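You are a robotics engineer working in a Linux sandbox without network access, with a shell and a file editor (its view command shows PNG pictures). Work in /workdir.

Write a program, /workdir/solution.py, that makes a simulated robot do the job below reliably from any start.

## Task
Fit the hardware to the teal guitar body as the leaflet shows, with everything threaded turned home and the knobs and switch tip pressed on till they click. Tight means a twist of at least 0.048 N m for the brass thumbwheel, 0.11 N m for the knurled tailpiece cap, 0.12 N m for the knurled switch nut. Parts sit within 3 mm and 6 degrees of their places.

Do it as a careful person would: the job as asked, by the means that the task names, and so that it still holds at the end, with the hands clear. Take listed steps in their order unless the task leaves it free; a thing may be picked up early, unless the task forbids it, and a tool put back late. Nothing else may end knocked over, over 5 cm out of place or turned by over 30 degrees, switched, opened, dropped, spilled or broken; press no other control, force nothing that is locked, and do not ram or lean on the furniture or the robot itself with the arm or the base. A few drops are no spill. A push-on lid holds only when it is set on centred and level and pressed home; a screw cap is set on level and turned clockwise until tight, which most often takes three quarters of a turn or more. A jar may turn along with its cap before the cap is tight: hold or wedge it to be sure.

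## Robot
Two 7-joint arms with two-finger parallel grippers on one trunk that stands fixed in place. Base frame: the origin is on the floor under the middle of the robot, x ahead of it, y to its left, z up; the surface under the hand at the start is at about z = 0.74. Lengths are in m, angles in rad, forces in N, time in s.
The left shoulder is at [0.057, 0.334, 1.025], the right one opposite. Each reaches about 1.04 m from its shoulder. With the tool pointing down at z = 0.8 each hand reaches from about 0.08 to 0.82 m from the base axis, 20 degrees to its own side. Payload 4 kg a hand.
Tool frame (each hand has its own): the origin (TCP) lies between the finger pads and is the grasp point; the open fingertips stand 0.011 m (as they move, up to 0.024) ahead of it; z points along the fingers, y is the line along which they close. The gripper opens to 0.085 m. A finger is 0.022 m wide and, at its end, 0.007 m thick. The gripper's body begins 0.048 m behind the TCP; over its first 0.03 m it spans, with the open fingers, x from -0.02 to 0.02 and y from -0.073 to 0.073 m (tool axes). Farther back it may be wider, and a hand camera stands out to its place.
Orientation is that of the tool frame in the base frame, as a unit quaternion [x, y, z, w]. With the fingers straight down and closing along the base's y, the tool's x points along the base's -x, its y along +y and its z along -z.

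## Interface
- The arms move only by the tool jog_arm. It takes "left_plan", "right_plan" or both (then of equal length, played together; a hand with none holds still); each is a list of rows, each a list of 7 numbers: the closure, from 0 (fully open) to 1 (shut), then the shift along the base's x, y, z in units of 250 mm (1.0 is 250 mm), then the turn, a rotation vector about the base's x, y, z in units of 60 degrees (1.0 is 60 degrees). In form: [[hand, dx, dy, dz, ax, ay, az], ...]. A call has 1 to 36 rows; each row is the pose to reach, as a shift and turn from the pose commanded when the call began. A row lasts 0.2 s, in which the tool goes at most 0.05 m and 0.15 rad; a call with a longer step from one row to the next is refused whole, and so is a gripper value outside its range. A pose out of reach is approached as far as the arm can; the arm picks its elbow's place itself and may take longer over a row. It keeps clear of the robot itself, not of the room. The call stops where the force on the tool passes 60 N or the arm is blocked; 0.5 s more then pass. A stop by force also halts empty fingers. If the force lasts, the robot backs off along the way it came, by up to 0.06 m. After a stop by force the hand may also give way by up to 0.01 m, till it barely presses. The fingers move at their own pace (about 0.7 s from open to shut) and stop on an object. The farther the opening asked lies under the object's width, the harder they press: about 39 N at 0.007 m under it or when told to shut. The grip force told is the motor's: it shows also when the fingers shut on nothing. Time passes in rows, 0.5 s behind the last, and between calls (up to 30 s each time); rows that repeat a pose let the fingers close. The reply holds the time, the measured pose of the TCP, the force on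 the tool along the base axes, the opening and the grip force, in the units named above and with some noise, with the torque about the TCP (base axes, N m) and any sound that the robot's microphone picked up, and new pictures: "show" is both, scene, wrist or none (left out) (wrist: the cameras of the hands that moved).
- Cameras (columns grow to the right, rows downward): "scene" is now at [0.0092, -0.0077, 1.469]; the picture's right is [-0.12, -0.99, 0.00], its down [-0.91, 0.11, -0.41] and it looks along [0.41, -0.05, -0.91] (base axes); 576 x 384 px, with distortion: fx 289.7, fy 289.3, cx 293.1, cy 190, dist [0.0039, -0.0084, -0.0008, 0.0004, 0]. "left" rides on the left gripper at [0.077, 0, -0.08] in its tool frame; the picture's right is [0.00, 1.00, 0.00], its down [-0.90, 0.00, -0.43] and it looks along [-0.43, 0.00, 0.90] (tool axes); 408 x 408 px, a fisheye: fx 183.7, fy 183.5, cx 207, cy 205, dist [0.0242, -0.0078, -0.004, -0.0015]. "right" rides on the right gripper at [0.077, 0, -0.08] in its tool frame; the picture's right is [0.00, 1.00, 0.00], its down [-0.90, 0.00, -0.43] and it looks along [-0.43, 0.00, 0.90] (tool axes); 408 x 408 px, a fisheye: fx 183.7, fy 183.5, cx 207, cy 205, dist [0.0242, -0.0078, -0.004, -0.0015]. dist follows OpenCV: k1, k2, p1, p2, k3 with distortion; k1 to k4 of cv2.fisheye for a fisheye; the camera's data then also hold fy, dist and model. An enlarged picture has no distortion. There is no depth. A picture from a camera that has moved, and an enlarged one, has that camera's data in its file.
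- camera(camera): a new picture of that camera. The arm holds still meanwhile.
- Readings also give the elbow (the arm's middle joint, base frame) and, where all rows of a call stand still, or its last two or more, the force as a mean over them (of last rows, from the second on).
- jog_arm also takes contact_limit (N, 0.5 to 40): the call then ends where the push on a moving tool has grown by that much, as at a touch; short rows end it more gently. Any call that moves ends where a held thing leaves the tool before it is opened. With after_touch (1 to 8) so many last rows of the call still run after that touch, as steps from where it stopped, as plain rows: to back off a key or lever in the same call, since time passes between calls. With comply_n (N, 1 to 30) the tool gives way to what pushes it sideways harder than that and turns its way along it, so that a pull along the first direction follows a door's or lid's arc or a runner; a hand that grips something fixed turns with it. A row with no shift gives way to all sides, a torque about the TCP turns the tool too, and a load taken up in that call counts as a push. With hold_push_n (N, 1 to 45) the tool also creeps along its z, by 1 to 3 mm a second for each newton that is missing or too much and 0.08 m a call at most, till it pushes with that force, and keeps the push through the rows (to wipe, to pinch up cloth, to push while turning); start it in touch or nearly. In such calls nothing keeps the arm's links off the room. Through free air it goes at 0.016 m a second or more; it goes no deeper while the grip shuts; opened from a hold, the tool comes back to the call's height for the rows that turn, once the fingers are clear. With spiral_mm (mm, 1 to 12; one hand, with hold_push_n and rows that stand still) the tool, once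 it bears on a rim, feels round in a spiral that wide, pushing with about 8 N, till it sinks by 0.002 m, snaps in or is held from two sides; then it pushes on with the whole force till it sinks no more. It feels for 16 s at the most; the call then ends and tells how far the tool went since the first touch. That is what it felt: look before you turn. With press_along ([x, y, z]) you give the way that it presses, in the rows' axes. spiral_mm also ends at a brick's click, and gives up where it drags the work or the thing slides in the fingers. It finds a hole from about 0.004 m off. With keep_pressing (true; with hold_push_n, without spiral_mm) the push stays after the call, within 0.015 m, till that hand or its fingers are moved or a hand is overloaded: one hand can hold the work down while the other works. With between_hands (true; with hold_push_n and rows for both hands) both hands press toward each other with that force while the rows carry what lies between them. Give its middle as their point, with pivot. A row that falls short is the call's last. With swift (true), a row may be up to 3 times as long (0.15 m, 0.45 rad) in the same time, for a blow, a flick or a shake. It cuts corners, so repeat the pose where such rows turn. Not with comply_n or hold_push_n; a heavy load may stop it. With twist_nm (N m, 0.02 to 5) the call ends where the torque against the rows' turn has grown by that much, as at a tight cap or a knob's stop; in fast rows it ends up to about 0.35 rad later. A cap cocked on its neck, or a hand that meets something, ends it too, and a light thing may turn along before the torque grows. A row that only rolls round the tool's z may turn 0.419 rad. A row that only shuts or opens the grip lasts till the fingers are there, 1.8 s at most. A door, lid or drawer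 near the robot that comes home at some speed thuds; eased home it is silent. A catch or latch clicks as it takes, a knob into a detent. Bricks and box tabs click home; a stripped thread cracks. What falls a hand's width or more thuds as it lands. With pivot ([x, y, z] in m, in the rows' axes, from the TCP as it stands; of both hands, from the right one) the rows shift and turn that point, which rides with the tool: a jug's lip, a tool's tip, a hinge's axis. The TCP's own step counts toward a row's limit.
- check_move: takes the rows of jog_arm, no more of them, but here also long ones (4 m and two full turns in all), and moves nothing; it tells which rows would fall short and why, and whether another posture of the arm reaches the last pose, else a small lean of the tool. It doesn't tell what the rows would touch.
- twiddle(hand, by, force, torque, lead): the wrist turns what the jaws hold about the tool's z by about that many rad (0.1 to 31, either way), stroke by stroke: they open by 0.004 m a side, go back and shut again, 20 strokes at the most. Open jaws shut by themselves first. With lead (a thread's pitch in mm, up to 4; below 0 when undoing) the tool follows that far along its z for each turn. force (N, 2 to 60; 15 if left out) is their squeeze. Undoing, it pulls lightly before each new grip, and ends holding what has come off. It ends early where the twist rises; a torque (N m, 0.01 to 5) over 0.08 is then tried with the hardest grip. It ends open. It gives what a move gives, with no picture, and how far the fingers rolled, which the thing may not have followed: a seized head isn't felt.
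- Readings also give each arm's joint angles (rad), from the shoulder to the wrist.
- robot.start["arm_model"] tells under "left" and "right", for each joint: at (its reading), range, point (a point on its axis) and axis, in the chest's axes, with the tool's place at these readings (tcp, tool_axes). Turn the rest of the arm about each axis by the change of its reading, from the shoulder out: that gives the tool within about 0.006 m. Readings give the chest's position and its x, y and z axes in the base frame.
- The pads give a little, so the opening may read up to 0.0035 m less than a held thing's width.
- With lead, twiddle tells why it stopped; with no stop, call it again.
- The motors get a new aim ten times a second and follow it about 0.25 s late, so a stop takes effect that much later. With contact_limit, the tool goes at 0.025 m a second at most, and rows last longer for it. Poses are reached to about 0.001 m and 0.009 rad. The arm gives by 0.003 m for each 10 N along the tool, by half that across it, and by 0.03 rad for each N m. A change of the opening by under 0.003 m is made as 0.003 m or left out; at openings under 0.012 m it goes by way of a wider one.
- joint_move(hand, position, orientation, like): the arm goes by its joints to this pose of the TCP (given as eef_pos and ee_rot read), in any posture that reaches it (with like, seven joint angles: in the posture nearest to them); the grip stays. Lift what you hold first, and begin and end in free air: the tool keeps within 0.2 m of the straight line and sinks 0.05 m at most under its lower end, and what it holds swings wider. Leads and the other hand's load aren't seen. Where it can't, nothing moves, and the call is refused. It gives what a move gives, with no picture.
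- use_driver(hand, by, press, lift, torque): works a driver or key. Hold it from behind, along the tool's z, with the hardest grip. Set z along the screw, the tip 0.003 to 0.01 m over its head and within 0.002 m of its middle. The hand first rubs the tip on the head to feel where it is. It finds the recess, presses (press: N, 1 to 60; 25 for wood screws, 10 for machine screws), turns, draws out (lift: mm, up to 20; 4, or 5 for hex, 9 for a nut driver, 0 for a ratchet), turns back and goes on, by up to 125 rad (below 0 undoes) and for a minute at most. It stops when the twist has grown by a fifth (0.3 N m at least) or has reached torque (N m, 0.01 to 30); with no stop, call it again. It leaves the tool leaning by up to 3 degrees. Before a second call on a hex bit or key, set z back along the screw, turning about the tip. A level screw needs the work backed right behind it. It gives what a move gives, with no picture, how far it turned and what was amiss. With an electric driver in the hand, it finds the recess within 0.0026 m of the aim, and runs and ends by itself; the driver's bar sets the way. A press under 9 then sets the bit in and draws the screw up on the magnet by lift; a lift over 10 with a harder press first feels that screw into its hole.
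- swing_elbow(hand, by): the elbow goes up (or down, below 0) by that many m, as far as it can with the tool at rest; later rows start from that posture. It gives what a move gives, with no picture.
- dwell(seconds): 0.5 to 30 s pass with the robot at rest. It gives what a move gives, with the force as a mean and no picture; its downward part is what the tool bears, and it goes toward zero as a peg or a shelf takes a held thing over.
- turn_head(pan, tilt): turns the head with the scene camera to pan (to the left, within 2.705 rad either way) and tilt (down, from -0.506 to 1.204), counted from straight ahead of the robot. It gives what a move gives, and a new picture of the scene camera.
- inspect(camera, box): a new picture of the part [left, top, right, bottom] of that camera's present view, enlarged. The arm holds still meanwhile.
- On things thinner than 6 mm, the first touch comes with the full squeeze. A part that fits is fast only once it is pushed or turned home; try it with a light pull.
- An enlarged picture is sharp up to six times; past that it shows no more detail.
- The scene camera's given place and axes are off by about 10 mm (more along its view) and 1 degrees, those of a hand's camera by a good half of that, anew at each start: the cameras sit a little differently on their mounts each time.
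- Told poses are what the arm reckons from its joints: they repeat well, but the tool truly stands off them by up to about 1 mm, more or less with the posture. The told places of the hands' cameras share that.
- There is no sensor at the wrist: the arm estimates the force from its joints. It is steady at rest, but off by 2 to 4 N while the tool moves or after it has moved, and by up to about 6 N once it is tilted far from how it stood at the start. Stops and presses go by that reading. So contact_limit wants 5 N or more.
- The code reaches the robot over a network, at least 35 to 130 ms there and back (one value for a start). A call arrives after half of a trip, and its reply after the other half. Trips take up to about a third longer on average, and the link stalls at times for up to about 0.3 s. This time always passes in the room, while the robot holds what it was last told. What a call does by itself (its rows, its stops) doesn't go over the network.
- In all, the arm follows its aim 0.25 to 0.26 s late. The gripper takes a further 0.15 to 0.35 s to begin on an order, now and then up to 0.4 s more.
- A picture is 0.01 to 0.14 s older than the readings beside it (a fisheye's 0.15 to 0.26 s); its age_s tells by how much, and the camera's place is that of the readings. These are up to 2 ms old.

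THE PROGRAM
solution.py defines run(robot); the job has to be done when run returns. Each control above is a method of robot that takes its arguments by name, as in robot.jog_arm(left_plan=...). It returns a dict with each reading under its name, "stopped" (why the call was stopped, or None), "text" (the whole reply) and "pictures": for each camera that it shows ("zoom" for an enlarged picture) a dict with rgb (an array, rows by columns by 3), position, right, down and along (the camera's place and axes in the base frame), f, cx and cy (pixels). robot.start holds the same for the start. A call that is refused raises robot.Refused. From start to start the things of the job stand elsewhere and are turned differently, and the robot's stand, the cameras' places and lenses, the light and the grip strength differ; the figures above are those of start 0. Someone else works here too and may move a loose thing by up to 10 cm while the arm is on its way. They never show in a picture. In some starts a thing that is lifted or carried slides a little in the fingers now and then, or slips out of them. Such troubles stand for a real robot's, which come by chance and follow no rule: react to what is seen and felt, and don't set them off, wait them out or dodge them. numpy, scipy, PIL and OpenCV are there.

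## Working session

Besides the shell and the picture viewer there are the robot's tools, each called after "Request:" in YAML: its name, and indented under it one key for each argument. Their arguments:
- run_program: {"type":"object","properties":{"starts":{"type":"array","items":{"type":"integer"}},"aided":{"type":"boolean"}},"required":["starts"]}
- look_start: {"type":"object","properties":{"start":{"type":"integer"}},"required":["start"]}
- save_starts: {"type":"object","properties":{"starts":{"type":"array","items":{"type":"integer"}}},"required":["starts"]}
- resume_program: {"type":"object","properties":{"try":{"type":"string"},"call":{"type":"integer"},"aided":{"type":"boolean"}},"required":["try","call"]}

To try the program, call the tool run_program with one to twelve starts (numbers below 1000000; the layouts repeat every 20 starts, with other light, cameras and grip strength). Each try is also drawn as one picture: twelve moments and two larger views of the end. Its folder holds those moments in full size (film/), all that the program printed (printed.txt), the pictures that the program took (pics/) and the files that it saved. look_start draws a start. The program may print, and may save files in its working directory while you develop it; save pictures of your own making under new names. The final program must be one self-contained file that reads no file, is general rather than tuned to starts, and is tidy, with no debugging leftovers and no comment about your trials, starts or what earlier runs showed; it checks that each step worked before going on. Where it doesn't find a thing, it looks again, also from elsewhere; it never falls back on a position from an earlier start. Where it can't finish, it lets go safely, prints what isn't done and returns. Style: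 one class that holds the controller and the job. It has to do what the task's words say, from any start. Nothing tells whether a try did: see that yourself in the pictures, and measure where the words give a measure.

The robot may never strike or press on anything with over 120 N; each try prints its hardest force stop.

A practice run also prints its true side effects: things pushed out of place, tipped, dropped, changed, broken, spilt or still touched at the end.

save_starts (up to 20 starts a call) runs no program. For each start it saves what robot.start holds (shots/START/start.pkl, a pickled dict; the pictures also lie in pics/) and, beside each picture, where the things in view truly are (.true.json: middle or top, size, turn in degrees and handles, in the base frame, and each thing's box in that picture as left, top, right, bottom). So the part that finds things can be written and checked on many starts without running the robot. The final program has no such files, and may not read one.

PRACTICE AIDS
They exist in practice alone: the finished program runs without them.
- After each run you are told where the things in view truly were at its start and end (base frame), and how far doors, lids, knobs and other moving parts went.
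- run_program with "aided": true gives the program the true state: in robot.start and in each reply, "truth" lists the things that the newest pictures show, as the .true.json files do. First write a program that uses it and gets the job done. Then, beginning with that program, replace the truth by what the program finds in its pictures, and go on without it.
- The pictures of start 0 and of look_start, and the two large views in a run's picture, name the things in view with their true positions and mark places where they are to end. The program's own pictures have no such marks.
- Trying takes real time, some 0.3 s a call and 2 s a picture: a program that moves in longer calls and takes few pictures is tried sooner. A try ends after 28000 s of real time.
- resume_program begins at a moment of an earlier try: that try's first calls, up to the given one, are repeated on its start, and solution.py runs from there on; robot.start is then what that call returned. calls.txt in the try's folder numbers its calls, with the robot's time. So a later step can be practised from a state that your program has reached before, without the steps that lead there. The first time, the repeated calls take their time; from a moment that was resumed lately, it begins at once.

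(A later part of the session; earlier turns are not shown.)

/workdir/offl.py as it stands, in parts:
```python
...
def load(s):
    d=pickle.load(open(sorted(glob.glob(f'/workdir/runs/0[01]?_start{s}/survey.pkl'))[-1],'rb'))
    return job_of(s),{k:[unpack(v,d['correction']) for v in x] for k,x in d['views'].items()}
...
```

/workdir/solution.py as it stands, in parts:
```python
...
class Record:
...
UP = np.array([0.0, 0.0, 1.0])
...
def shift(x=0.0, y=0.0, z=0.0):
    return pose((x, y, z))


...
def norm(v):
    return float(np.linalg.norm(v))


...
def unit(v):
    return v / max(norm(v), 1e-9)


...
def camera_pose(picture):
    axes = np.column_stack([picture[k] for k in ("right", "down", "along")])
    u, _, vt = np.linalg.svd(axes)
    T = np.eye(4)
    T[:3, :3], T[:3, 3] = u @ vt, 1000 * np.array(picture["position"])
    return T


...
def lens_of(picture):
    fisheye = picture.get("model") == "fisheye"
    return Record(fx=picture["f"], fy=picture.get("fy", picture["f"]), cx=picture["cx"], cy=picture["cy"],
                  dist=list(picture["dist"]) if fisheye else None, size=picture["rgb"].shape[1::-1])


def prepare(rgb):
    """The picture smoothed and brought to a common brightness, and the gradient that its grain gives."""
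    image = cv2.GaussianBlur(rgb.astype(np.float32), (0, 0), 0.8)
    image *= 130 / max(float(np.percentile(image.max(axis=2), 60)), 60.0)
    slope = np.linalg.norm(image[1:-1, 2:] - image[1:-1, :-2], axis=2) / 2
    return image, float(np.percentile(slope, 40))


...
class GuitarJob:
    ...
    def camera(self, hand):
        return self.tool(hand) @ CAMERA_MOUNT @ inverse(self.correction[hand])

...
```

View /tmp/pad76.png

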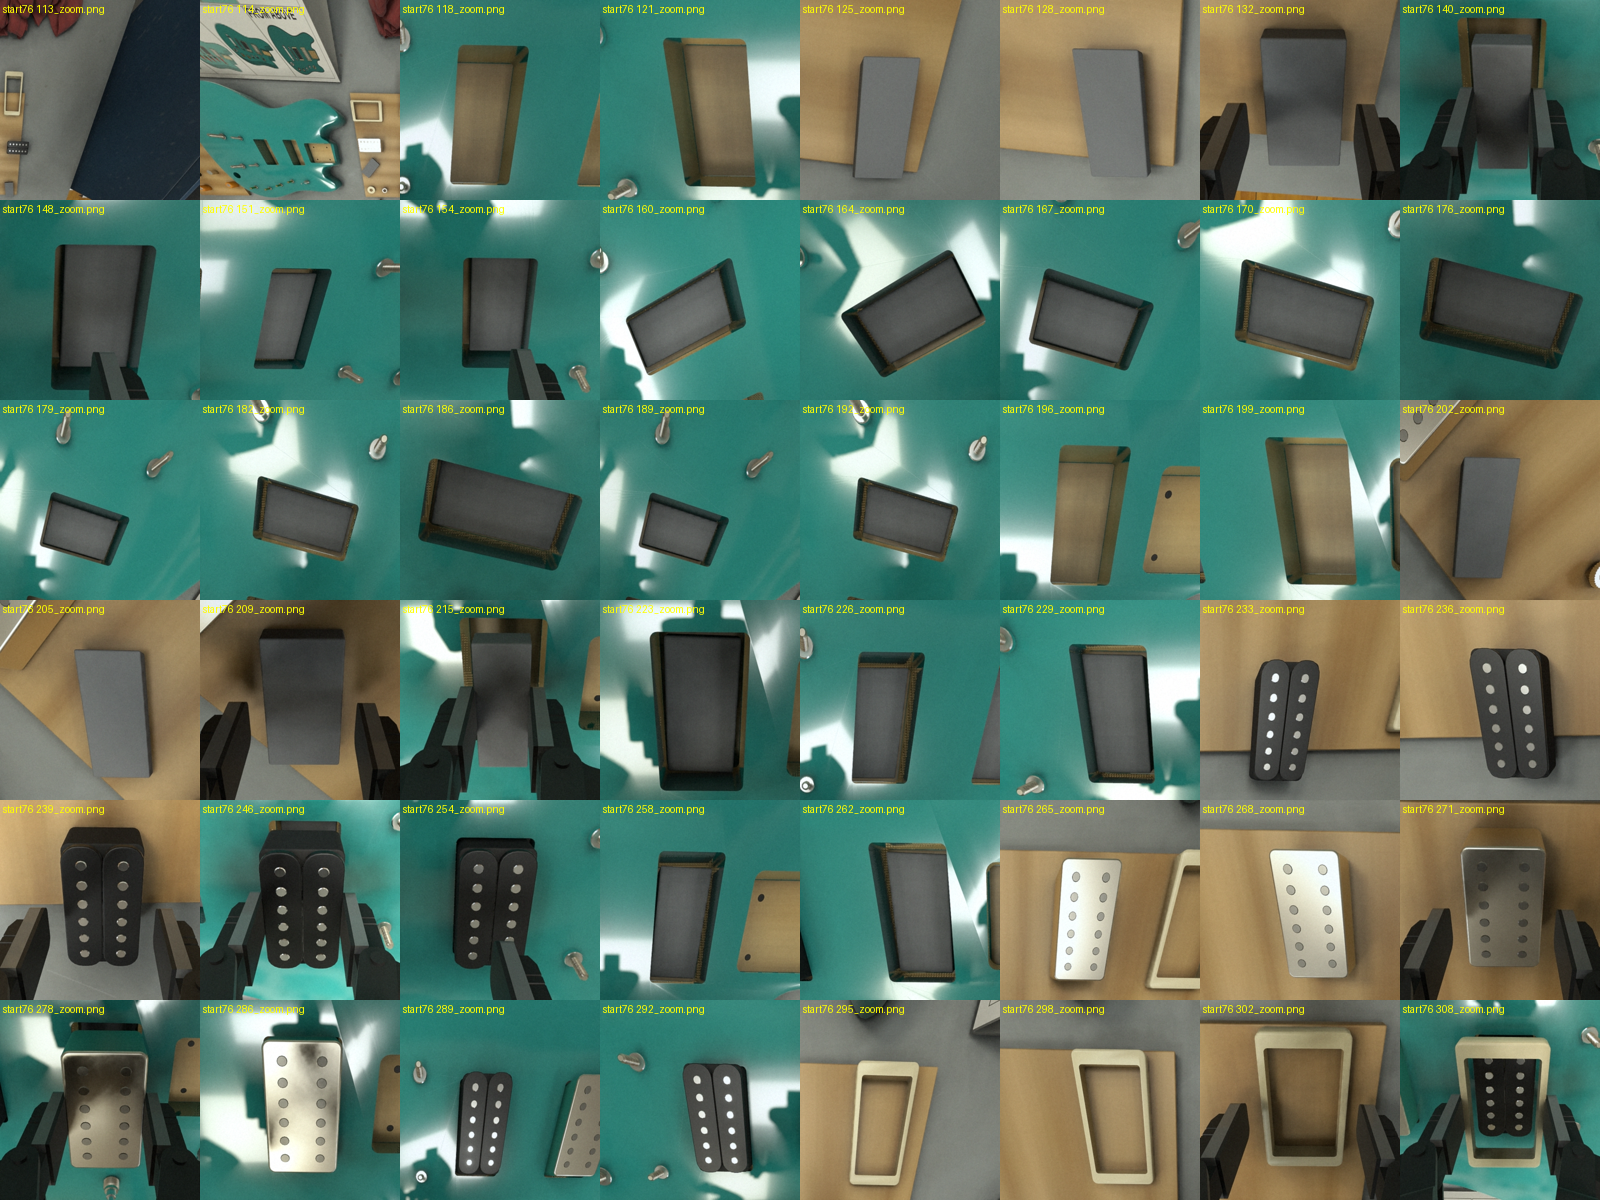

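View /tmp/pad67.png

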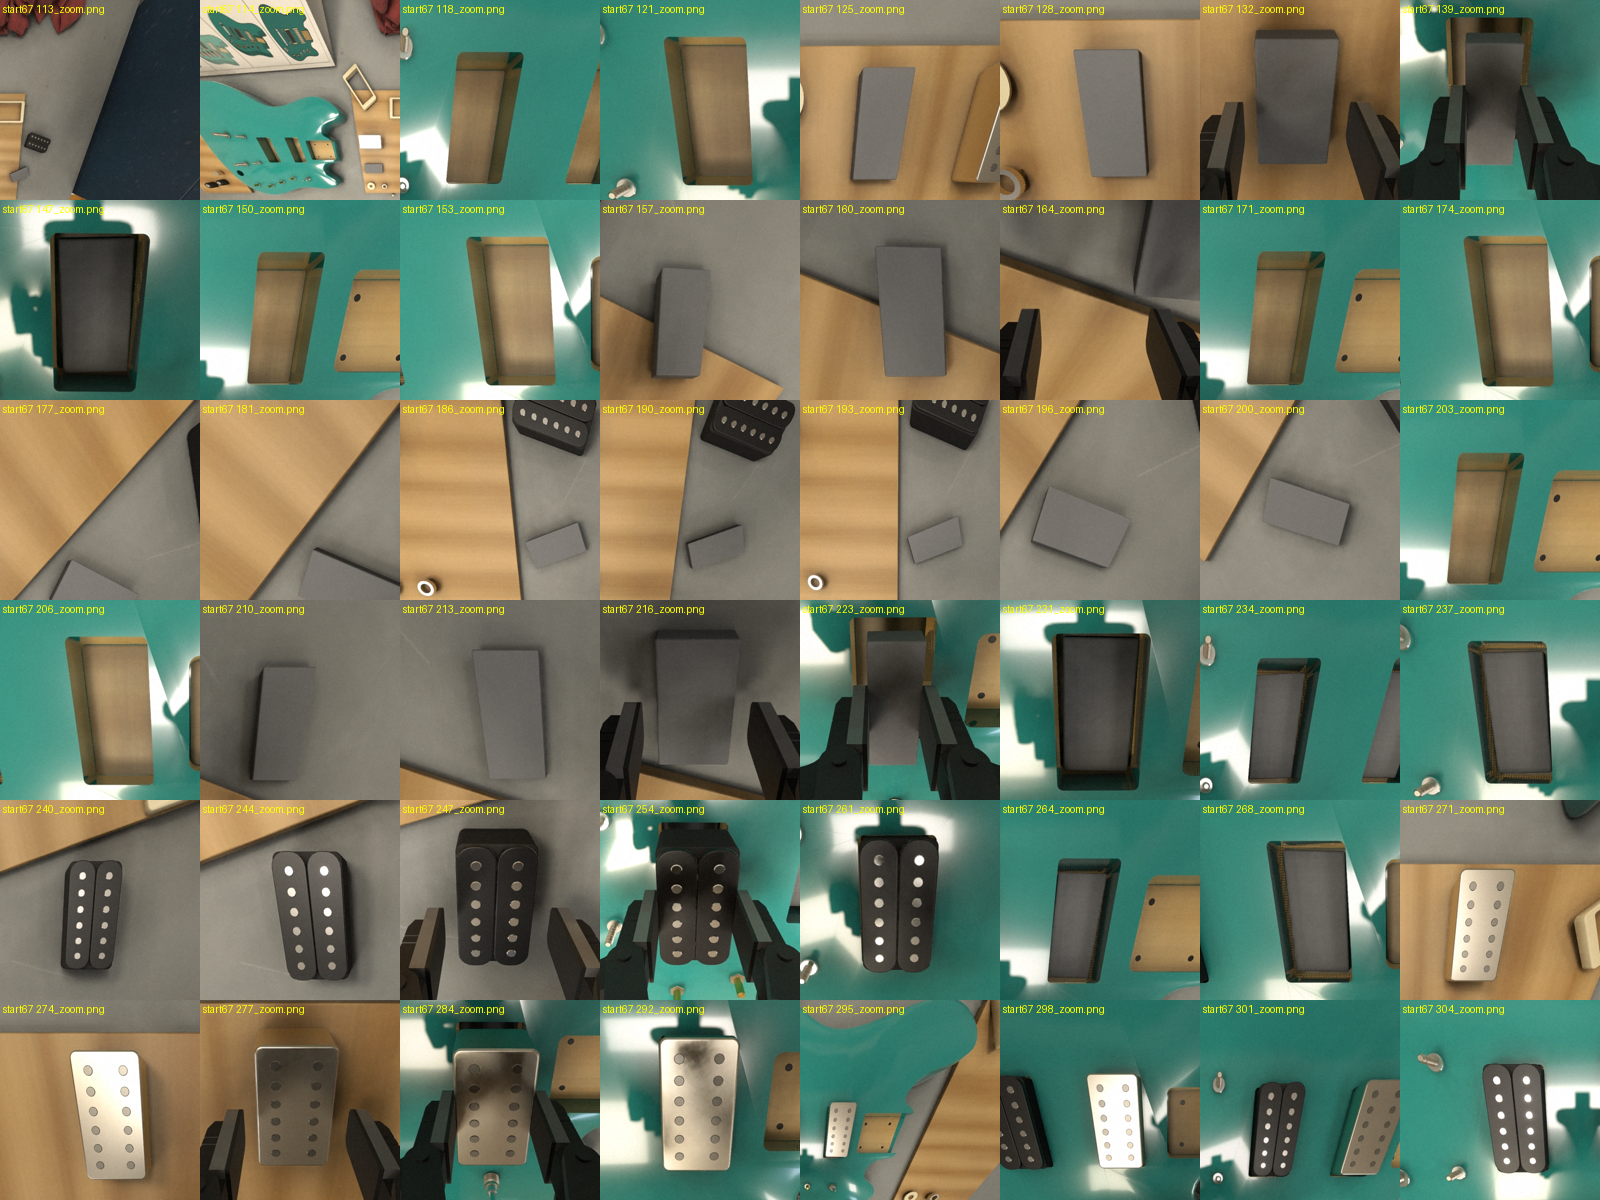

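```bash
cd /workdir; sed -n 246,345p solution.py | cut -c1-190; cat offl.py | head -40; python3 - <<'E'
from PIL import Image
fs=[f'/workdir/runs/036_start76/pics/{n}_zoom.png' for n in (148,170,186,192,226,229)]
im=Image.new('RGB',(1500,1000))
for i,f in enumerate(fs):
    p=Image.open(f).convert('RGB').resize((500,500)); 
    p=p.point(lambda v:int(255*(v/255)**0.6))
    im.paste(p,((i%3)*500,(i//3)*500))
im.save('/tmp/p.png')
E
```

```text
# ---------------------------------------------------------------- what the things look like (mm)

def block(a, b, corner, z0, z1, **options):
    return solid([(corner, z0), (corner, z1)], core=(a - corner, b - corner), **options)


def drum(r, z0, z1, **options):
    return solid([(r, z0), (r, z1)], **options)


def pin(r, z0, z1, at):
    return solid([(r, z0), (r, z1 - 1), (r - 1, z1)], at=at, rims=[1, 2])


def poles(r, z):
    return [drum(r, z - 0.1, z, at=(10.2 * i - 25.5, y), rims=[1], sides=False) for i in range(6) for y in (9.5, -9.5)]


def kind(name, hand, solids, half, height, tone, wall, span, bite, usual=(0,), fallen=(), rights=30, flips=False, bonus=0.0):
    """A sort of part: z is its way up, x its length; `flips` if it looks the same upside down.

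    The pads take it by a `wall` (from and to which height), `span` apart and best `bite` deep. It rests at some
    `usual` tilts and at others once `fallen`; let go at a tilt under `rights` it stands up. `bonus` favours it over
    plainer shapes in a search.
    """
    return Record(name=name, hand=hand, solids=solids, half=half, height=height, tone=tone, wall=wall, span=span, bite=bite,
                  usual=usual, rests=usual + fallen, rights=rights, flips=flips, bonus=bonus, round=half[0] == half[1])


TIPPED = 30
TONES = {"grey": ((0.28, 0.6), (0.85, 1.12), (0.75, 1.15)), "metal": ((0.22, 2), (0.75, 1.15), (0.42, 1.2)),
         "silver": ((0.45, 2), (0.75, 1.15), (0.42, 1.2)), "black": ((0, 0.27), (0.75, 1.2), (0.55, 1.3)),
         "cream": ((0.35, 2), (0.8, 1.08), (0.5, 0.92)), "brass": ((0.35, 2), (0.7, 1.05), (0.25, 0.8)),
         "amber": ((0.35, 2), (0.4, 0.78), (0, 0.27))}
POLISHED = ("metal", "silver", "brass")
PAD = kind("foam pad", "right", [block(32.9, 16.8, 0.5, 0, 11.8)], (33, 17), 12, "grey", (0, 11.8), 33.6, 6.8, fallen=(90,), rights=45, flips=True)
SILVER = kind("silver pickup", "right", [block(34.7, 18.8, 3, 0, 27.5)] + poles(2.45, 27.7),
              (35, 19), 28, "silver", (0, 27.5), 37.6, 9, fallen=(90, 180, 270), rights=40, bonus=0.15)
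BLACK = kind("black pickup", "right", [block(34.9, 18.9, 3, 0, 24.1)]
             + [block(34.9, 9.15, 9.15, 24.1, 27.3, at=(0, y), rims=[1]) for y in (9.5, -9.5)] + poles(2.35, 27.8),
             (35, 19), 28, "black", (0, 24.1), 37.8, 6.1, fallen=(90, 180, 270), rights=40, bonus=0.1)
RING = kind("pickup ring", "right", [block(43.8, 23.3, 3, 0, 8.9), block(35.7, 19.7, 2, 0, 8.9, hollow=True)],
            (44, 23.5), 9, "cream", (0, 8.9), 46.6, 7.4, rights=50, flips=True, bonus=0.15)
WHEEL = kind("thumbwheel", "left", [drum(8.8, 0, 5), drum(2.65, 0, 5, hollow=True)],
             (9, 9), 5, "brass", (0, 5), 17.6, 5.5, fallen=(90, 180), rights=45, flips=True)
BRIDGE = kind("saddle bridge", "left", [block(43.8, 6.75, 0.3, 0, 8.8), solid([(3.6, 8.8), (0.3, 12)], core=(27.5, 0.4))]
              + [drum(3.15, 0, 8.8, at=(x, 0), hollow=True) for x in (37, -37)],
              (44, 7), 12, "metal", (0, 8.8), 13.5, 7.3, (0, 90), (180, 270), rights=42, bonus=0.08)
BAR = kind("tailpiece", "left", [block(50.7, 8.85, 0.3, 0, 13.7)] + [drum(4.6, 0, 13.7, at=(x, 0), hollow=True) for x in (41, -41)],
           (51, 9), 14, "metal", (0, 13.7), 17.7, 11.7, (0, 90), rights=42, flips=True)
CAP = kind("tailpiece cap", "left", [drum(7.85, 0, 13.8, knurled=True), drum(4.1, 0, 10, hollow=True, rims=[0])],
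           (8, 8), 14, "metal", (0, 13.8), 15.7, 11.8, (0, TIPPED, 90, 180), rights=36)
JACK = kind("jack plate", "left", [solid([(8.1, 0), (9.6, 1.3), (9.6, 19.5)], rims=[1]),
                                   solid([(16, 19.5), (16, 20.3), (15, 21.6)], rims=[2]), drum(7.5, 21.6, 24.1),
                                   drum(4.6, 24.1, 25.4, rims=[1]), drum(3.2, 10, 25.4, hollow=True, rims=[1])],
            (16, 16), 25.4, "metal", (19.5, 21), 32, 4, (0, 71), rights=12, bonus=0.15)
WASHER = kind("switch washer", "right", [drum(15, 0, 2), drum(6.4, 0, 2, hollow=True)],
              (15, 15), 2, "cream", (0, 2), 30, 4.5, fallen=(90,), rights=50, flips=True)
NUT = kind("switch nut", "right", [drum(9.7, 0, 6), drum(6.3, 0, 6, hollow=True)],
           (10, 10), 6, "metal", (0, 6), 19.4, 5.8, fallen=(90, 180), rights=45, flips=True)
KNOB = [solid([(11.3, 0), (11.9, 0.6), (11.55, 14), (10.2, 16.2)], rims=[0, 3]), drum(5.8, 16.2, 16.6, rims=[1], sides=False),
        drum(3.1, 0, 12, hollow=True, rims=[0])]
AMBER, VOLUME = (kind(tone + " knob", "left", KNOB, (11.8, 11.8), 16.6, tone, (0.6, 14), 23.5, 11, (0, TIPPED, 90, 180), rights=35, bonus=0.08)
                 for tone in ("amber", "black"))
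TIP = kind("switch tip", "right", [solid([(3.8, 0), (5, 4.2), (5, 13.9), (3.8, 17.2)], rims=[0, 3]), drum(2.1, 0, 10, hollow=True, rims=[0])],
           (5, 5), 17.2, "cream", (4.2, 13.9), 10, 9.9, (0, 90, 180), rights=11)

# The body's frame lies in its face: x across, y toward the tail.
BODY_HEIGHT = 44.0
CAVITY_DEPTH, POCKET_DEPTH = 26.0, 15.7
BRIDGE_CAVITY, NECK_CAVITY = (0, 29.3), (0, -56.7)
POSTS, STUDS = [(37, 81.3), (-37, 81.3)], [(41, 129.3), (-41, 129.3)]
POTS = [(-114, 133.3), (-118, 85.3), (-104, 38.3), (-90, -8.7)]
SWITCH, JACK_HOLE = (-92, -60.7), (-72, 173.3)
FITTINGS = (
    [s for at in POSTS for s in (drum(5.2, 0, 2.5, at=at, rims=[1], sides=False), pin(2.45, 2.5, 19, at))]
    + [s for at in STUDS for s in (drum(7, 0, 3, at=at, rims=[1], sides=False), pin(3.95, 3, 25, at))]
    + [s for at in POTS for s in (drum(5.5, 0, 2, at=at, rims=[], sides=False), pin(2.95, 2, 16, at))]
    + [solid([(5.95, 0), (5.95, 7.2), (5.3, 7.9)], at=SWITCH, rims=[0, 2]), drum(3.4, 7.9, 13.4, at=SWITCH, rims=[1]),
       pin(1.95, 13.4, 26, SWITCH)])
RECESSES = (
    [block(36, 20, 3, -CAVITY_DEPTH, 0, at=at, hollow=True, rims=[1]) for at in (BRIDGE_CAVITY, NECK_CAVITY)]
    + [block(28, 37, 3, -POCKET_DEPTH, 0, at=(0, -135), hollow=True, rims=[]),
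       drum(10.3, -25, 0, at=JACK_HOLE, hollow=True, rims=[1])]
    + [drum(2.1, -POCKET_DEPTH - 0.1, -POCKET_DEPTH, at=(x, y), hollow=True, rims=[1]) for x in (18, -18) for y in (-110.7, -152.7)])
WOOD = [block(a, b, 1, -BODY_HEIGHT, 0, at=(0, y), rims=[], sides=False) for a, b, y in ((108, 156, 34), (33, 30, -141))] + RECESSES
BODY = WOOD + FITTINGS
OUTLINE = np.array([(x, y, 0.0) for x, y in (
    (33, -172), (43, -156), (58, -160), (69, -172), (78, -200), (92, -219), (108, -212), (119, -198), (128, -170), (128, -142),
    (110, -70), (108, -44), (114, -16), (144, 39), (156, 74), (158, 112), (148, 148), (120, 182), (88, 204), (44, 216),
    (0, 220), (-55, 214), (-86, 206), (-118, 186), (-138, 166), (-153, 136), (-158, 105), (-154, 71), (-132, 6), (-126, -48),
    (-131, -119), (-124, -148), (-112, -158), (-100, -156), (-74, -128), (-62, -125), (-48, -131), (-40, -146), (-34, -171))])
FACE = np.vstack([OUTLINE, [(-30, -171, 0), (-30, -96, 0), (30, -96, 0), (30, -171, 0)]])
POCKET_MOUTH = [(-10, -171.5, -POCKET_DEPTH), (10, -171.5, -POCKET_DEPTH)]


def within_outline(points):
    """Which points, in the body's frame, lie within its outline."""
    a, b = OUTLINE[:, None], np.roll(OUTLINE, 1, axis=0)[:, None]
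    x, y = points[:, 0], points[:, 1]
import sys,pickle,glob,time,subprocess
subprocess.run("cd /workdir; cat src/core.py src/shapes.py src/fit.py $(for f in find motion see grasp job; do [ -f src/$f.py ] && echo src/$f.py; done) devtail.py > /tmp/lib_%d.py"%__import__('os').getpid(),shell=True)
exec(compile(open('/tmp/lib_%d.py'%__import__('os').getpid()).read().replace("open('log.txt', 'w')","__import__('sys').stdout"),'/tmp/lib_%d.py'%__import__('os').getpid(),'exec'))
exec(open('/tmp/seed.py').read())
np.set_printoptions(precision=2,suppress=True,linewidth=170)
cv2.setNumThreads(1)
def unpack(d,corr=None):
    v=Record(**d); v.lens=Record(**v.lens)
    if v.rgb.ndim<3: v.rgb=cv2.imdecode(v.rgb,1)
    v.image,v.grain=prepare(v.rgb)
    v.known=np.zeros(v.image.shape[:2],np.float32)
    if not hasattr(v,'body'): v.body=shift(z=-5000)
    if not hasattr(v,'stop'): v.stop=tuple(np.round(v.told[:3,3]/7))
    if corr is not None: v.camera=v.told@inverse(corr[v.hand])
    return v
def robot_of(s): return Record(start=pickle.load(open(f'/workdir/shots/{s%20}/start.pkl','rb')))
def job_of(s): return seeded(robot_of(s),s)
def load(s):
    d=pickle.load(open(sorted(glob.glob(f'/workdir/runs/0[01]?_start{s}/survey.pkl'))[-1],'rb'))
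    return job_of(s),{k:[unpack(v,d['correction']) for v in x] for k,x in d['views'].items()}
def shown(run,name):
    d=pickle.load(open(sorted(glob.glob(f'/workdir/runs/{run}*/{name}*.pkl'))[0],'rb'))
    return restore(GuitarJob(robot_of(0)),d['job']),[unpack({'body':d['job']['body'],**v}) for v in d['views']],d['poses']
def draw(v,items,scale=2,col=(255,0,255)):
    im=cv2.resize(v.rgb[:,:,::-1],None,fx=scale,fy=scale,interpolation=cv2.INTER_CUBIC)
    for sol,T in items:
        M=inverse(v.camera)@T; eye=inverse(M)[:3,3]
        P,_=all_edges(sol,eye,1.5); P=P[~hidden(sol,P,eye)]
        for u in project(v.lens,apply(M,P)):
            u=(u+0.5)*scale-0.5
            if abs(u).max()<1e4: cv2.circle(im,(int(u[0]*8),int(u[1]*8)),5,col,-1,cv2.LINE_AA,3)
    return im
def tile(ims,cols,out='/tmp/o.png'):
    H=max(i.shape[0] for i in ims); W=max(i.shape[1] for i in ims)
    ims=[cv2.copyMakeBorder(i,0,H-i.shape[0],0,W-i.shape[1],0) for i in ims]
    while len(ims)%cols: ims.append(np.zeros((H,W,3),np.uint8))
    cv2.imwrite(out,np.vstack([np.hstack(ims[i:i+cols]) for i in range(0,len(ims),cols)]))
def ortho(views,low,high,z,ppm=1.5,items=(),prisms=()):
    x,y=np.meshgrid(np.arange(high[0],low[0],-1/ppm),np.arange(high[1],low[1],-1/ppm),indexing='ij')
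    G=np.dstack([x,y,np.full_like(x,z)]); out=np.zeros(x.shape+(3,),np.uint8)
```

View /tmp/p.png

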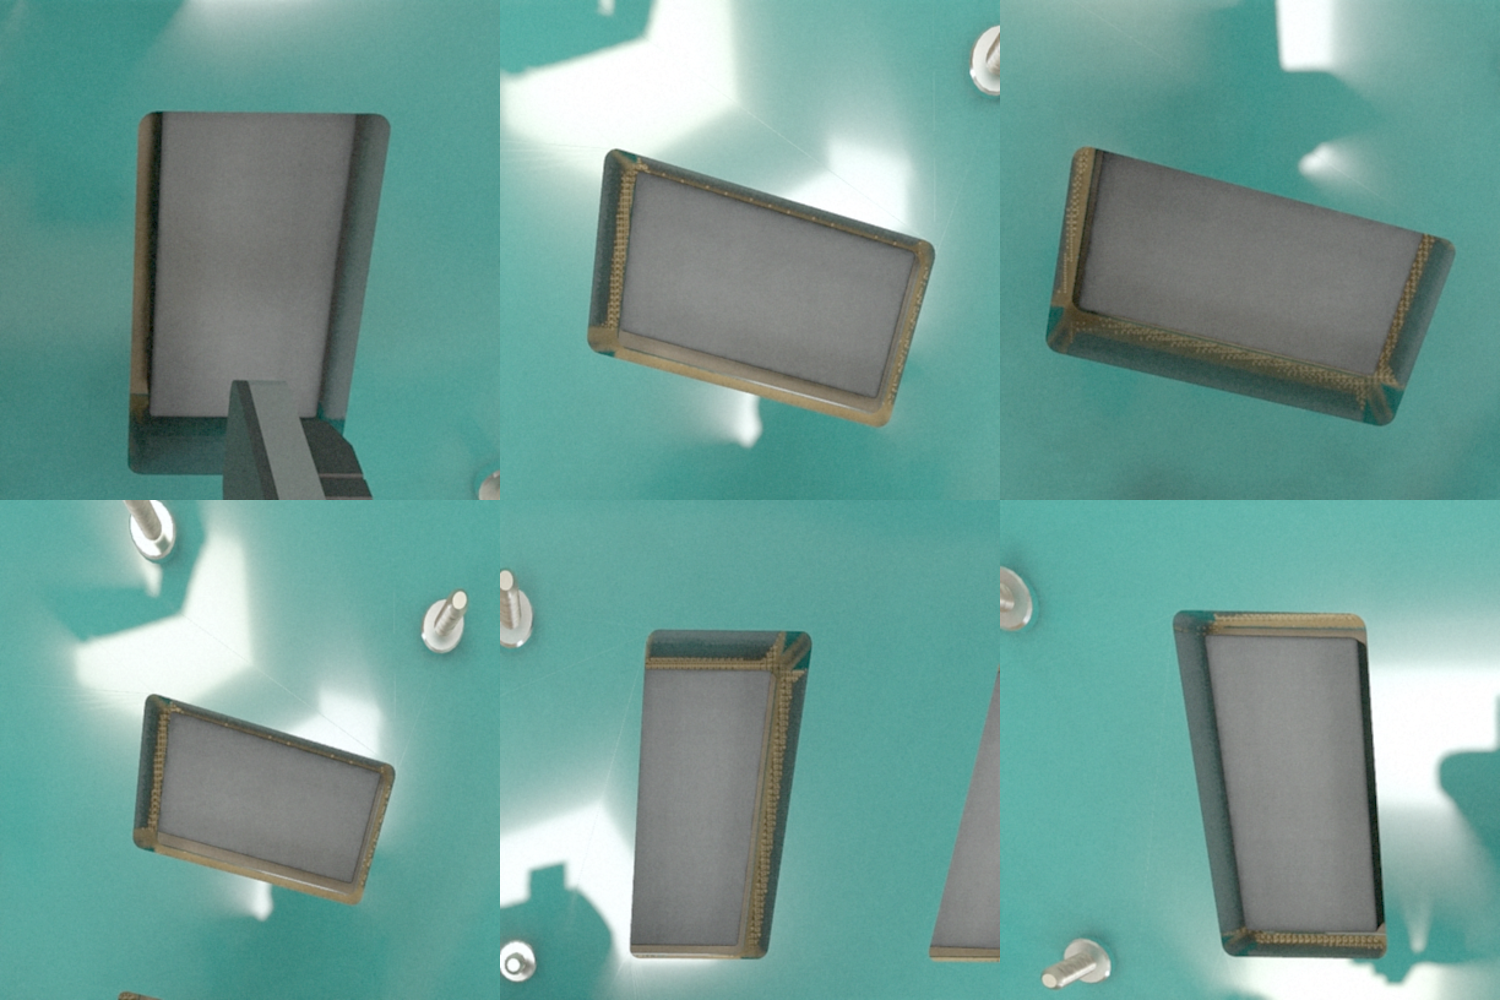

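```bash
cd /workdir; cat runs/036_start76/pics/170_zoom.json; echo; python3 -c "
from PIL import Image; print(Image.open('runs/036_start76/pics/170_zoom.png').size)"; sed -n 184,226p solution.py; sed -n 1301,1326p solution.py; sed -n 734,747p solution.py; grep -n "^LEVEL\|^FREE" solution.py
```

```text
{"position": [0.5746, 0.1614, 0.955], "right": [0.9733, 0.2294, 0.0012], "down": [0.2067, -0.8791, 0.4294], "along": [0.0996, -0.4177, -0.9031], "f": 564.8, "cx": 265.1, "cy": 529.7, "age_s": 0.24}
(408, 408)
def camera_pose(picture):
    axes = np.column_stack([picture[k] for k in ("right", "down", "along")])
    u, _, vt = np.linalg.svd(axes)
    T = np.eye(4)
    T[:3, :3], T[:3, 3] = u @ vt, 1000 * np.array(picture["position"])
    return T


def project(lens, points):
    """Pixels of points given in the camera's frame."""
    x, y, z = points[..., 0], points[..., 1], points[..., 2]
    if lens.dist is None:
        scale = 1 / np.maximum(z, 1.0)
    else:
        r = np.maximum(np.hypot(x, y), 1e-9)
        t = np.arctan2(r, z)
        scale = t * (1 + sum(k * t ** (2 * i + 2) for i, k in enumerate(lens.dist))) / r
    return np.stack([lens.cx + lens.fx * x * scale, lens.cy + lens.fy * y * scale], axis=-1)


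def lens_of(picture):
    fisheye = picture.get("model") == "fisheye"
    return Record(fx=picture["f"], fy=picture.get("fy", picture["f"]), cx=picture["cx"], cy=picture["cy"],
                  dist=list(picture["dist"]) if fisheye else None, size=picture["rgb"].shape[1::-1])


def prepare(rgb):
    """The picture smoothed and brought to a common brightness, and the gradient that its grain gives."""
    image = cv2.GaussianBlur(rgb.astype(np.float32), (0, 0), 0.8)
    image *= 130 / max(float(np.percentile(image.max(axis=2), 60)), 60.0)
    slope = np.linalg.norm(image[1:-1, 2:] - image[1:-1, :-2], axis=2) / 2
    return image, float(np.percentile(slope, 40))


def sample(image, pixels):
    flat = pixels.reshape(len(pixels), -1, 2).astype(np.float32)
    values = cv2.remap(image, flat, None, cv2.INTER_LINEAR, borderMode=cv2.BORDER_REPLICATE)
    return values.reshape(pixels.shape[:-1] + image.shape[2:])


def in_frame(lens, pixels, border=2):
    return ((pixels >= border) & (pixels <= np.array(lens.size) - 1 - border)).all(axis=-1)

    def camera(self, hand):
        return self.tool(hand) @ CAMERA_MOUNT @ inverse(self.correction[hand])

    def look(self, hand, points=None, margin=8.0):
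        """A picture from a hand's camera at rest, enlarged to the points if any are given."""
        if self.state["time"] - self.moved_at < 0.4:
            self.rest()
        if points is None:
            picture = self.call("camera", camera=hand)["pictures"][hand]
        else:
            seen, size = apply(inverse(self.camera(hand)), np.atleast_2d(points)), np.array(self.fisheye[hand].size)
            pixels = np.clip(project(self.fisheye[hand], seen), 0, size)
            pad = margin * self.fisheye[hand].fx / np.linalg.norm(seen, axis=1).min()
            half = np.clip(np.ptp(pixels, axis=0).max() / 2 + pad, 34, 140)
            middle = np.clip((pixels.min(axis=0) + pixels.max(axis=0)) / 2, half, size - half)
            box = [int(round(v)) for v in (*(middle - half), *(middle + half))]
            picture = self.call("inspect", camera=hand, box=box)["pictures"]["zoom"]
        image, grain = prepare(picture["rgb"])
        tool = camera_pose(picture) @ inverse(self.mount[hand])
        told, change = tool @ CAMERA_MOUNT, tool[:3, 3] - self.tool(hand)[:3, 3]
        self.bias[hand] += change
        self.aim[hand] = shift(*change) @ self.aim[hand]
        return Record(stop=self.moved_at, told=told, tool=tool, camera=told @ inverse(self.correction[hand]), body=self.body,
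                      width=self.width(hand), lens=lens_of(picture), rgb=picture["rgb"], image=image, grain=grain,
                      known=np.zeros(image.shape[:2], np.float32))

def fit_part(kind, T, views, spread=FREE, reaches=(3, 2.2, 1.5, 1, 0.7), others=()):
    """A part's pose fitted to views from where it is roughly known, and how well they bear it out."""
    centre = shift(*middle_of(kind, T))
    link, found = inverse(centre) @ T, {"thing": centre}
    stiffness = np.diag(np.array(spread) ** -2.0)
    if kind.round:
        stiffness[3:, 3:] += 1e6 * np.outer(T[:3, 2], T[:3, 2])
    for some in (reaches[:2], reaches[2:]):
        seen = [sight(view, kind.solids, found["thing"] @ link, ("thing", link), 1.2 if kind.round else 2.5, others)
                for view in views]
        found = adjust(seen, found, {"thing": (centre, stiffness)}, some)
    return found["thing"] @ link, support(seen, found)


601:FREE, LEVEL, STEADY = (4, 4, 4, 0.2, 0.2, 0.1), (4, 4, 1, 3e-4, 3e-4, 0.1), (3, 3, 0.4, 0.003, 0.003, 0.03)
```

```bash
cd /workdir; cat > /tmp/measure_pad.py <<'E'
import json,sys,numpy as np
from PIL import Image
exec(open('/workdir/solution.py').read())
np.set_printoptions(precision=2,suppress=True)
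from scipy.optimize import least_squares
def view(run,n):
    p=json.load(open(f'/workdir/runs/{run}/pics/{n}_zoom.json')); p['rgb']=np.array(Image.open(f'/workdir/runs/{run}/pics/{n}_zoom.png').convert('RGB'))
    im,g=prepare(p['rgb']); c=camera_pose(p)
    return Record(stop=n,told=c,camera=c,body=shift(z=-5000),lens=lens_of(p),rgb=p['rgb'],image=im,grain=g,known=np.zeros(im.shape[:2],np.float32),width=85,tool=c)
def back(v,px,z):
    px=(np.array(px,float)+.5)*408/500-.5
    d=np.c_[(px[:,0]-v.lens.cx)/v.lens.fx,(px[:,1]-v.lens.cy)/v.lens.fy,np.ones(len(px))]@v.camera[:3,:3].T
    o=v.camera[:3,3]; return o+d*((z-o[2])/d[:,2])[:,None]
for n,rim,pad in ((170,[(106,146),(437,243),(388,431),(86,349)],[(136,173),(412,253),(376,396),(121,330)]),
                  (192,[(147,192),(397,265),(359,408),(131,347)],[(170,212),(379,272),(351,382),(159,332)])):
    v=view('036_start76',n)
    size=lambda P:(np.mean([norm(P[0]-P[1]),norm(P[3]-P[2])]),np.mean([norm(P[1]-P[2]),norm(P[0]-P[3])]))
    z=least_squares(lambda z:np.array(size(back(v,rim,z[0])))-(72,40),[784.]).x[0]
    R,P=back(v,rim,z),back(v,pad,z-14.2)
    ax=unit(R[1]-R[0]+R[2]-R[3]); pa=unit(P[1]-P[0]+P[2]-P[3]); d=P.mean(0)-R.mean(0)
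    print(n,'face z',round(z,1),'rim',np.array(size(R)),'pad',np.array(size(P)),'offset along/across',np.array([d@ax,d@np.cross(UP,ax)]),'turn deg',round(np.degrees(np.arcsin(np.cross(ax,pa)[2])),1))
E
python3 /tmp/measure_pad.py
```

```text
170 face z 781.6 rim [72.01 39.98] pad [65.13 32.89] offset along/across [-0.13  1.84] turn deg 0.5
192 face z 781.7 rim [71.83 40.3 ] pad [65.08 33.33] offset along/across [-0.02  2.  ] turn deg 0.4
```

```bash
cd /workdir; python3 - <<'E'
from PIL import Image
fs=['runs/036_start76/pics/223_zoom.png','runs/036_start67/pics/147_zoom.png','runs/036_start67/pics/231_zoom.png',
'runs/036_start76/pics/262_zoom.png','runs/036_start67/pics/237_zoom.png','runs/036_start67/pics/268_zoom.png']
im=Image.new('RGB',(1500,1000))
for i,f in enumerate(fs):
    p=Image.open(f).convert('RGB').resize((500,500)); 
    p=p.point(lambda v:int(255*(v/255)**0.5))
    im.paste(p,((i%3)*500,(i//3)*500))
im.save('/tmp/p.png')
E
```

```text
(no output)
```

View /tmp/p.png

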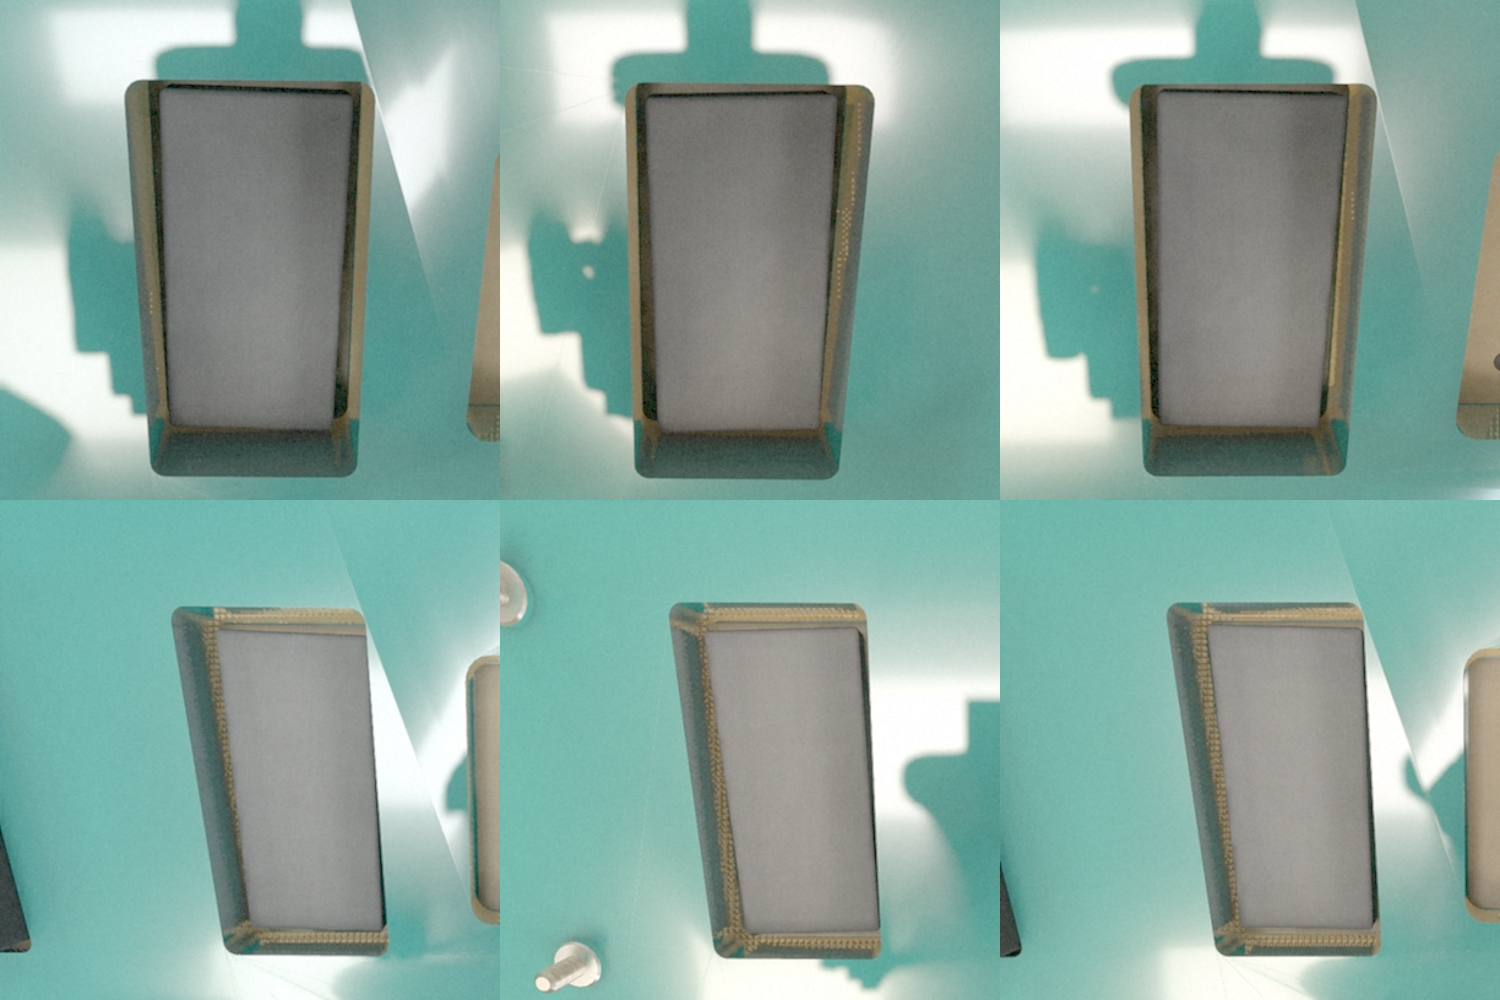

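```bash
cd /workdir; python3 - <<'E'
src=open('/tmp/measure_pad.py').read().split('for n,rim,pad in')[0]
exec(src)
for run,n,rim,pad in (('036_start76',223,[(376,82),(355,477),(152,475),(123,80)],[(353,95),(332,431),(171,426),(159,89)]),
                      ('036_start67',147,[(376,85),(338,479),(136,477),(125,84)],[(336,94),(317,431),(157,431),(146,97)]),
                      ('036_start67',231,[(378,85),(345,476),(144,475),(129,85)],[(347,93),(320,426),(161,425),(158,91)])):
    v=view(run,n)
    size=lambda P:(np.mean([norm(P[0]-P[1]),norm(P[3]-P[2])]),np.mean([norm(P[1]-P[2]),norm(P[0]-P[3])]))
    z=least_squares(lambda z:np.array(size(back(v,rim,z[0])))-(72,40),[784.]).x[0]
    R,P=back(v,rim,z),back(v,pad,z-14.2)
    ax=unit(R[1]-R[0]+R[2]-R[3]); pa=unit(P[1]-P[0]+P[2]-P[3]); d=P.mean(0)-R.mean(0)
    print(run,n,'rim',np.array(size(R)),'pad',np.array(size(P)),'offset',np.array([d@ax,d@np.cross(UP,ax)]),'turn',round(np.degrees(np.arcsin(np.cross(ax,pa)[2])),1))
E
for s in $(seq 67 78); do echo "$s slips=$(grep -c slipped runs/036_start$s/printed.txt) setbacks=$(grep -c Setback runs/036_start$s/printed.txt) last=$(tail -1 runs/036_start$s/printed.txt)"; cmp -s solution.py runs/036_start$s/solution.py || echo DIFFERS; done; grep -h Setback runs/036_start*/printed.txt | sort | uniq -c; grep -n "open(\|truth\|pickle\|^import\|^from" solution.py
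```

```text
036_start76 223 rim [72.06 39.89] pad [66.05 33.83] offset [-0.22 -0.18] turn -1.2
036_start67 147 rim [72.06 39.89] pad [66.27 33.69] offset [-0.32 -0.08] turn 1.1
036_start67 231 rim [72.04 39.93] pad [66.08 33.69] offset [-1.05  0.24] turn -0.8
67 slips=0 setbacks=4 last=All parts are fitted.
68 slips=1 setbacks=4 last=All parts are fitted.
69 slips=0 setbacks=0 last=All parts are fitted.
70 slips=0 setbacks=1 last=All parts are fitted.
71 slips=0 setbacks=0 last=All parts are fitted.
72 slips=2 setbacks=2 last=All parts are fitted.
73 slips=2 setbacks=4 last=All parts are fitted.
74 slips=1 setbacks=3 last=All parts are fitted.
75 slips=1 setbacks=3 last=All parts are fitted.
76 slips=2 setbacks=8 last=All parts are fitted.
77 slips=0 setbacks=1 last=All parts are fitted.
78 slips=0 setbacks=2 last=All parts are fitted.
      1 Setback: the amber knob has moved.
      1 Setback: the amber knob isn't where it was expected.
      2 Setback: the amber knob slipped out of the fingers.
      1 Setback: the black knob has moved.
      1 Setback: the black knob isn't where it was expected.
      2 Setback: the black knob slipped out of the fingers.
      1 Setback: the black pickup has moved.
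      1 Setback: the black pickup isn't where it was expected.
      1 Setback: the foam pad can't be slid.
      1 Setback: the foam pad doesn't sit right.
      3 Setback: the foam pad has moved.
      3 Setback: the foam pad isn't where it was expected.
      1 Setback: the left arm fell 42 mm short.
      1 Setback: the pickup ring has moved.
      1 Setback: the pickup ring isn't where it was expected.
      1 Setback: the switch nut didn't come tight.
      1 Setback: the switch nut slipped out of the fingers.
      2 Setback: the tailpiece cap lies the other way round.
      3 Setback: the tailpiece slipped out of the fingers.
      1 Setback: the thumbwheel isn't in its place.
      1 Setback: the thumbwheel slipped out of the fingers.
      2 Setback: there was no room for the fingers at the tailpiece cap.
1:import itertools
2:import math
4:import cv2
5:import numpy as np
6:from scipy.spatial.transform import Rotation
```

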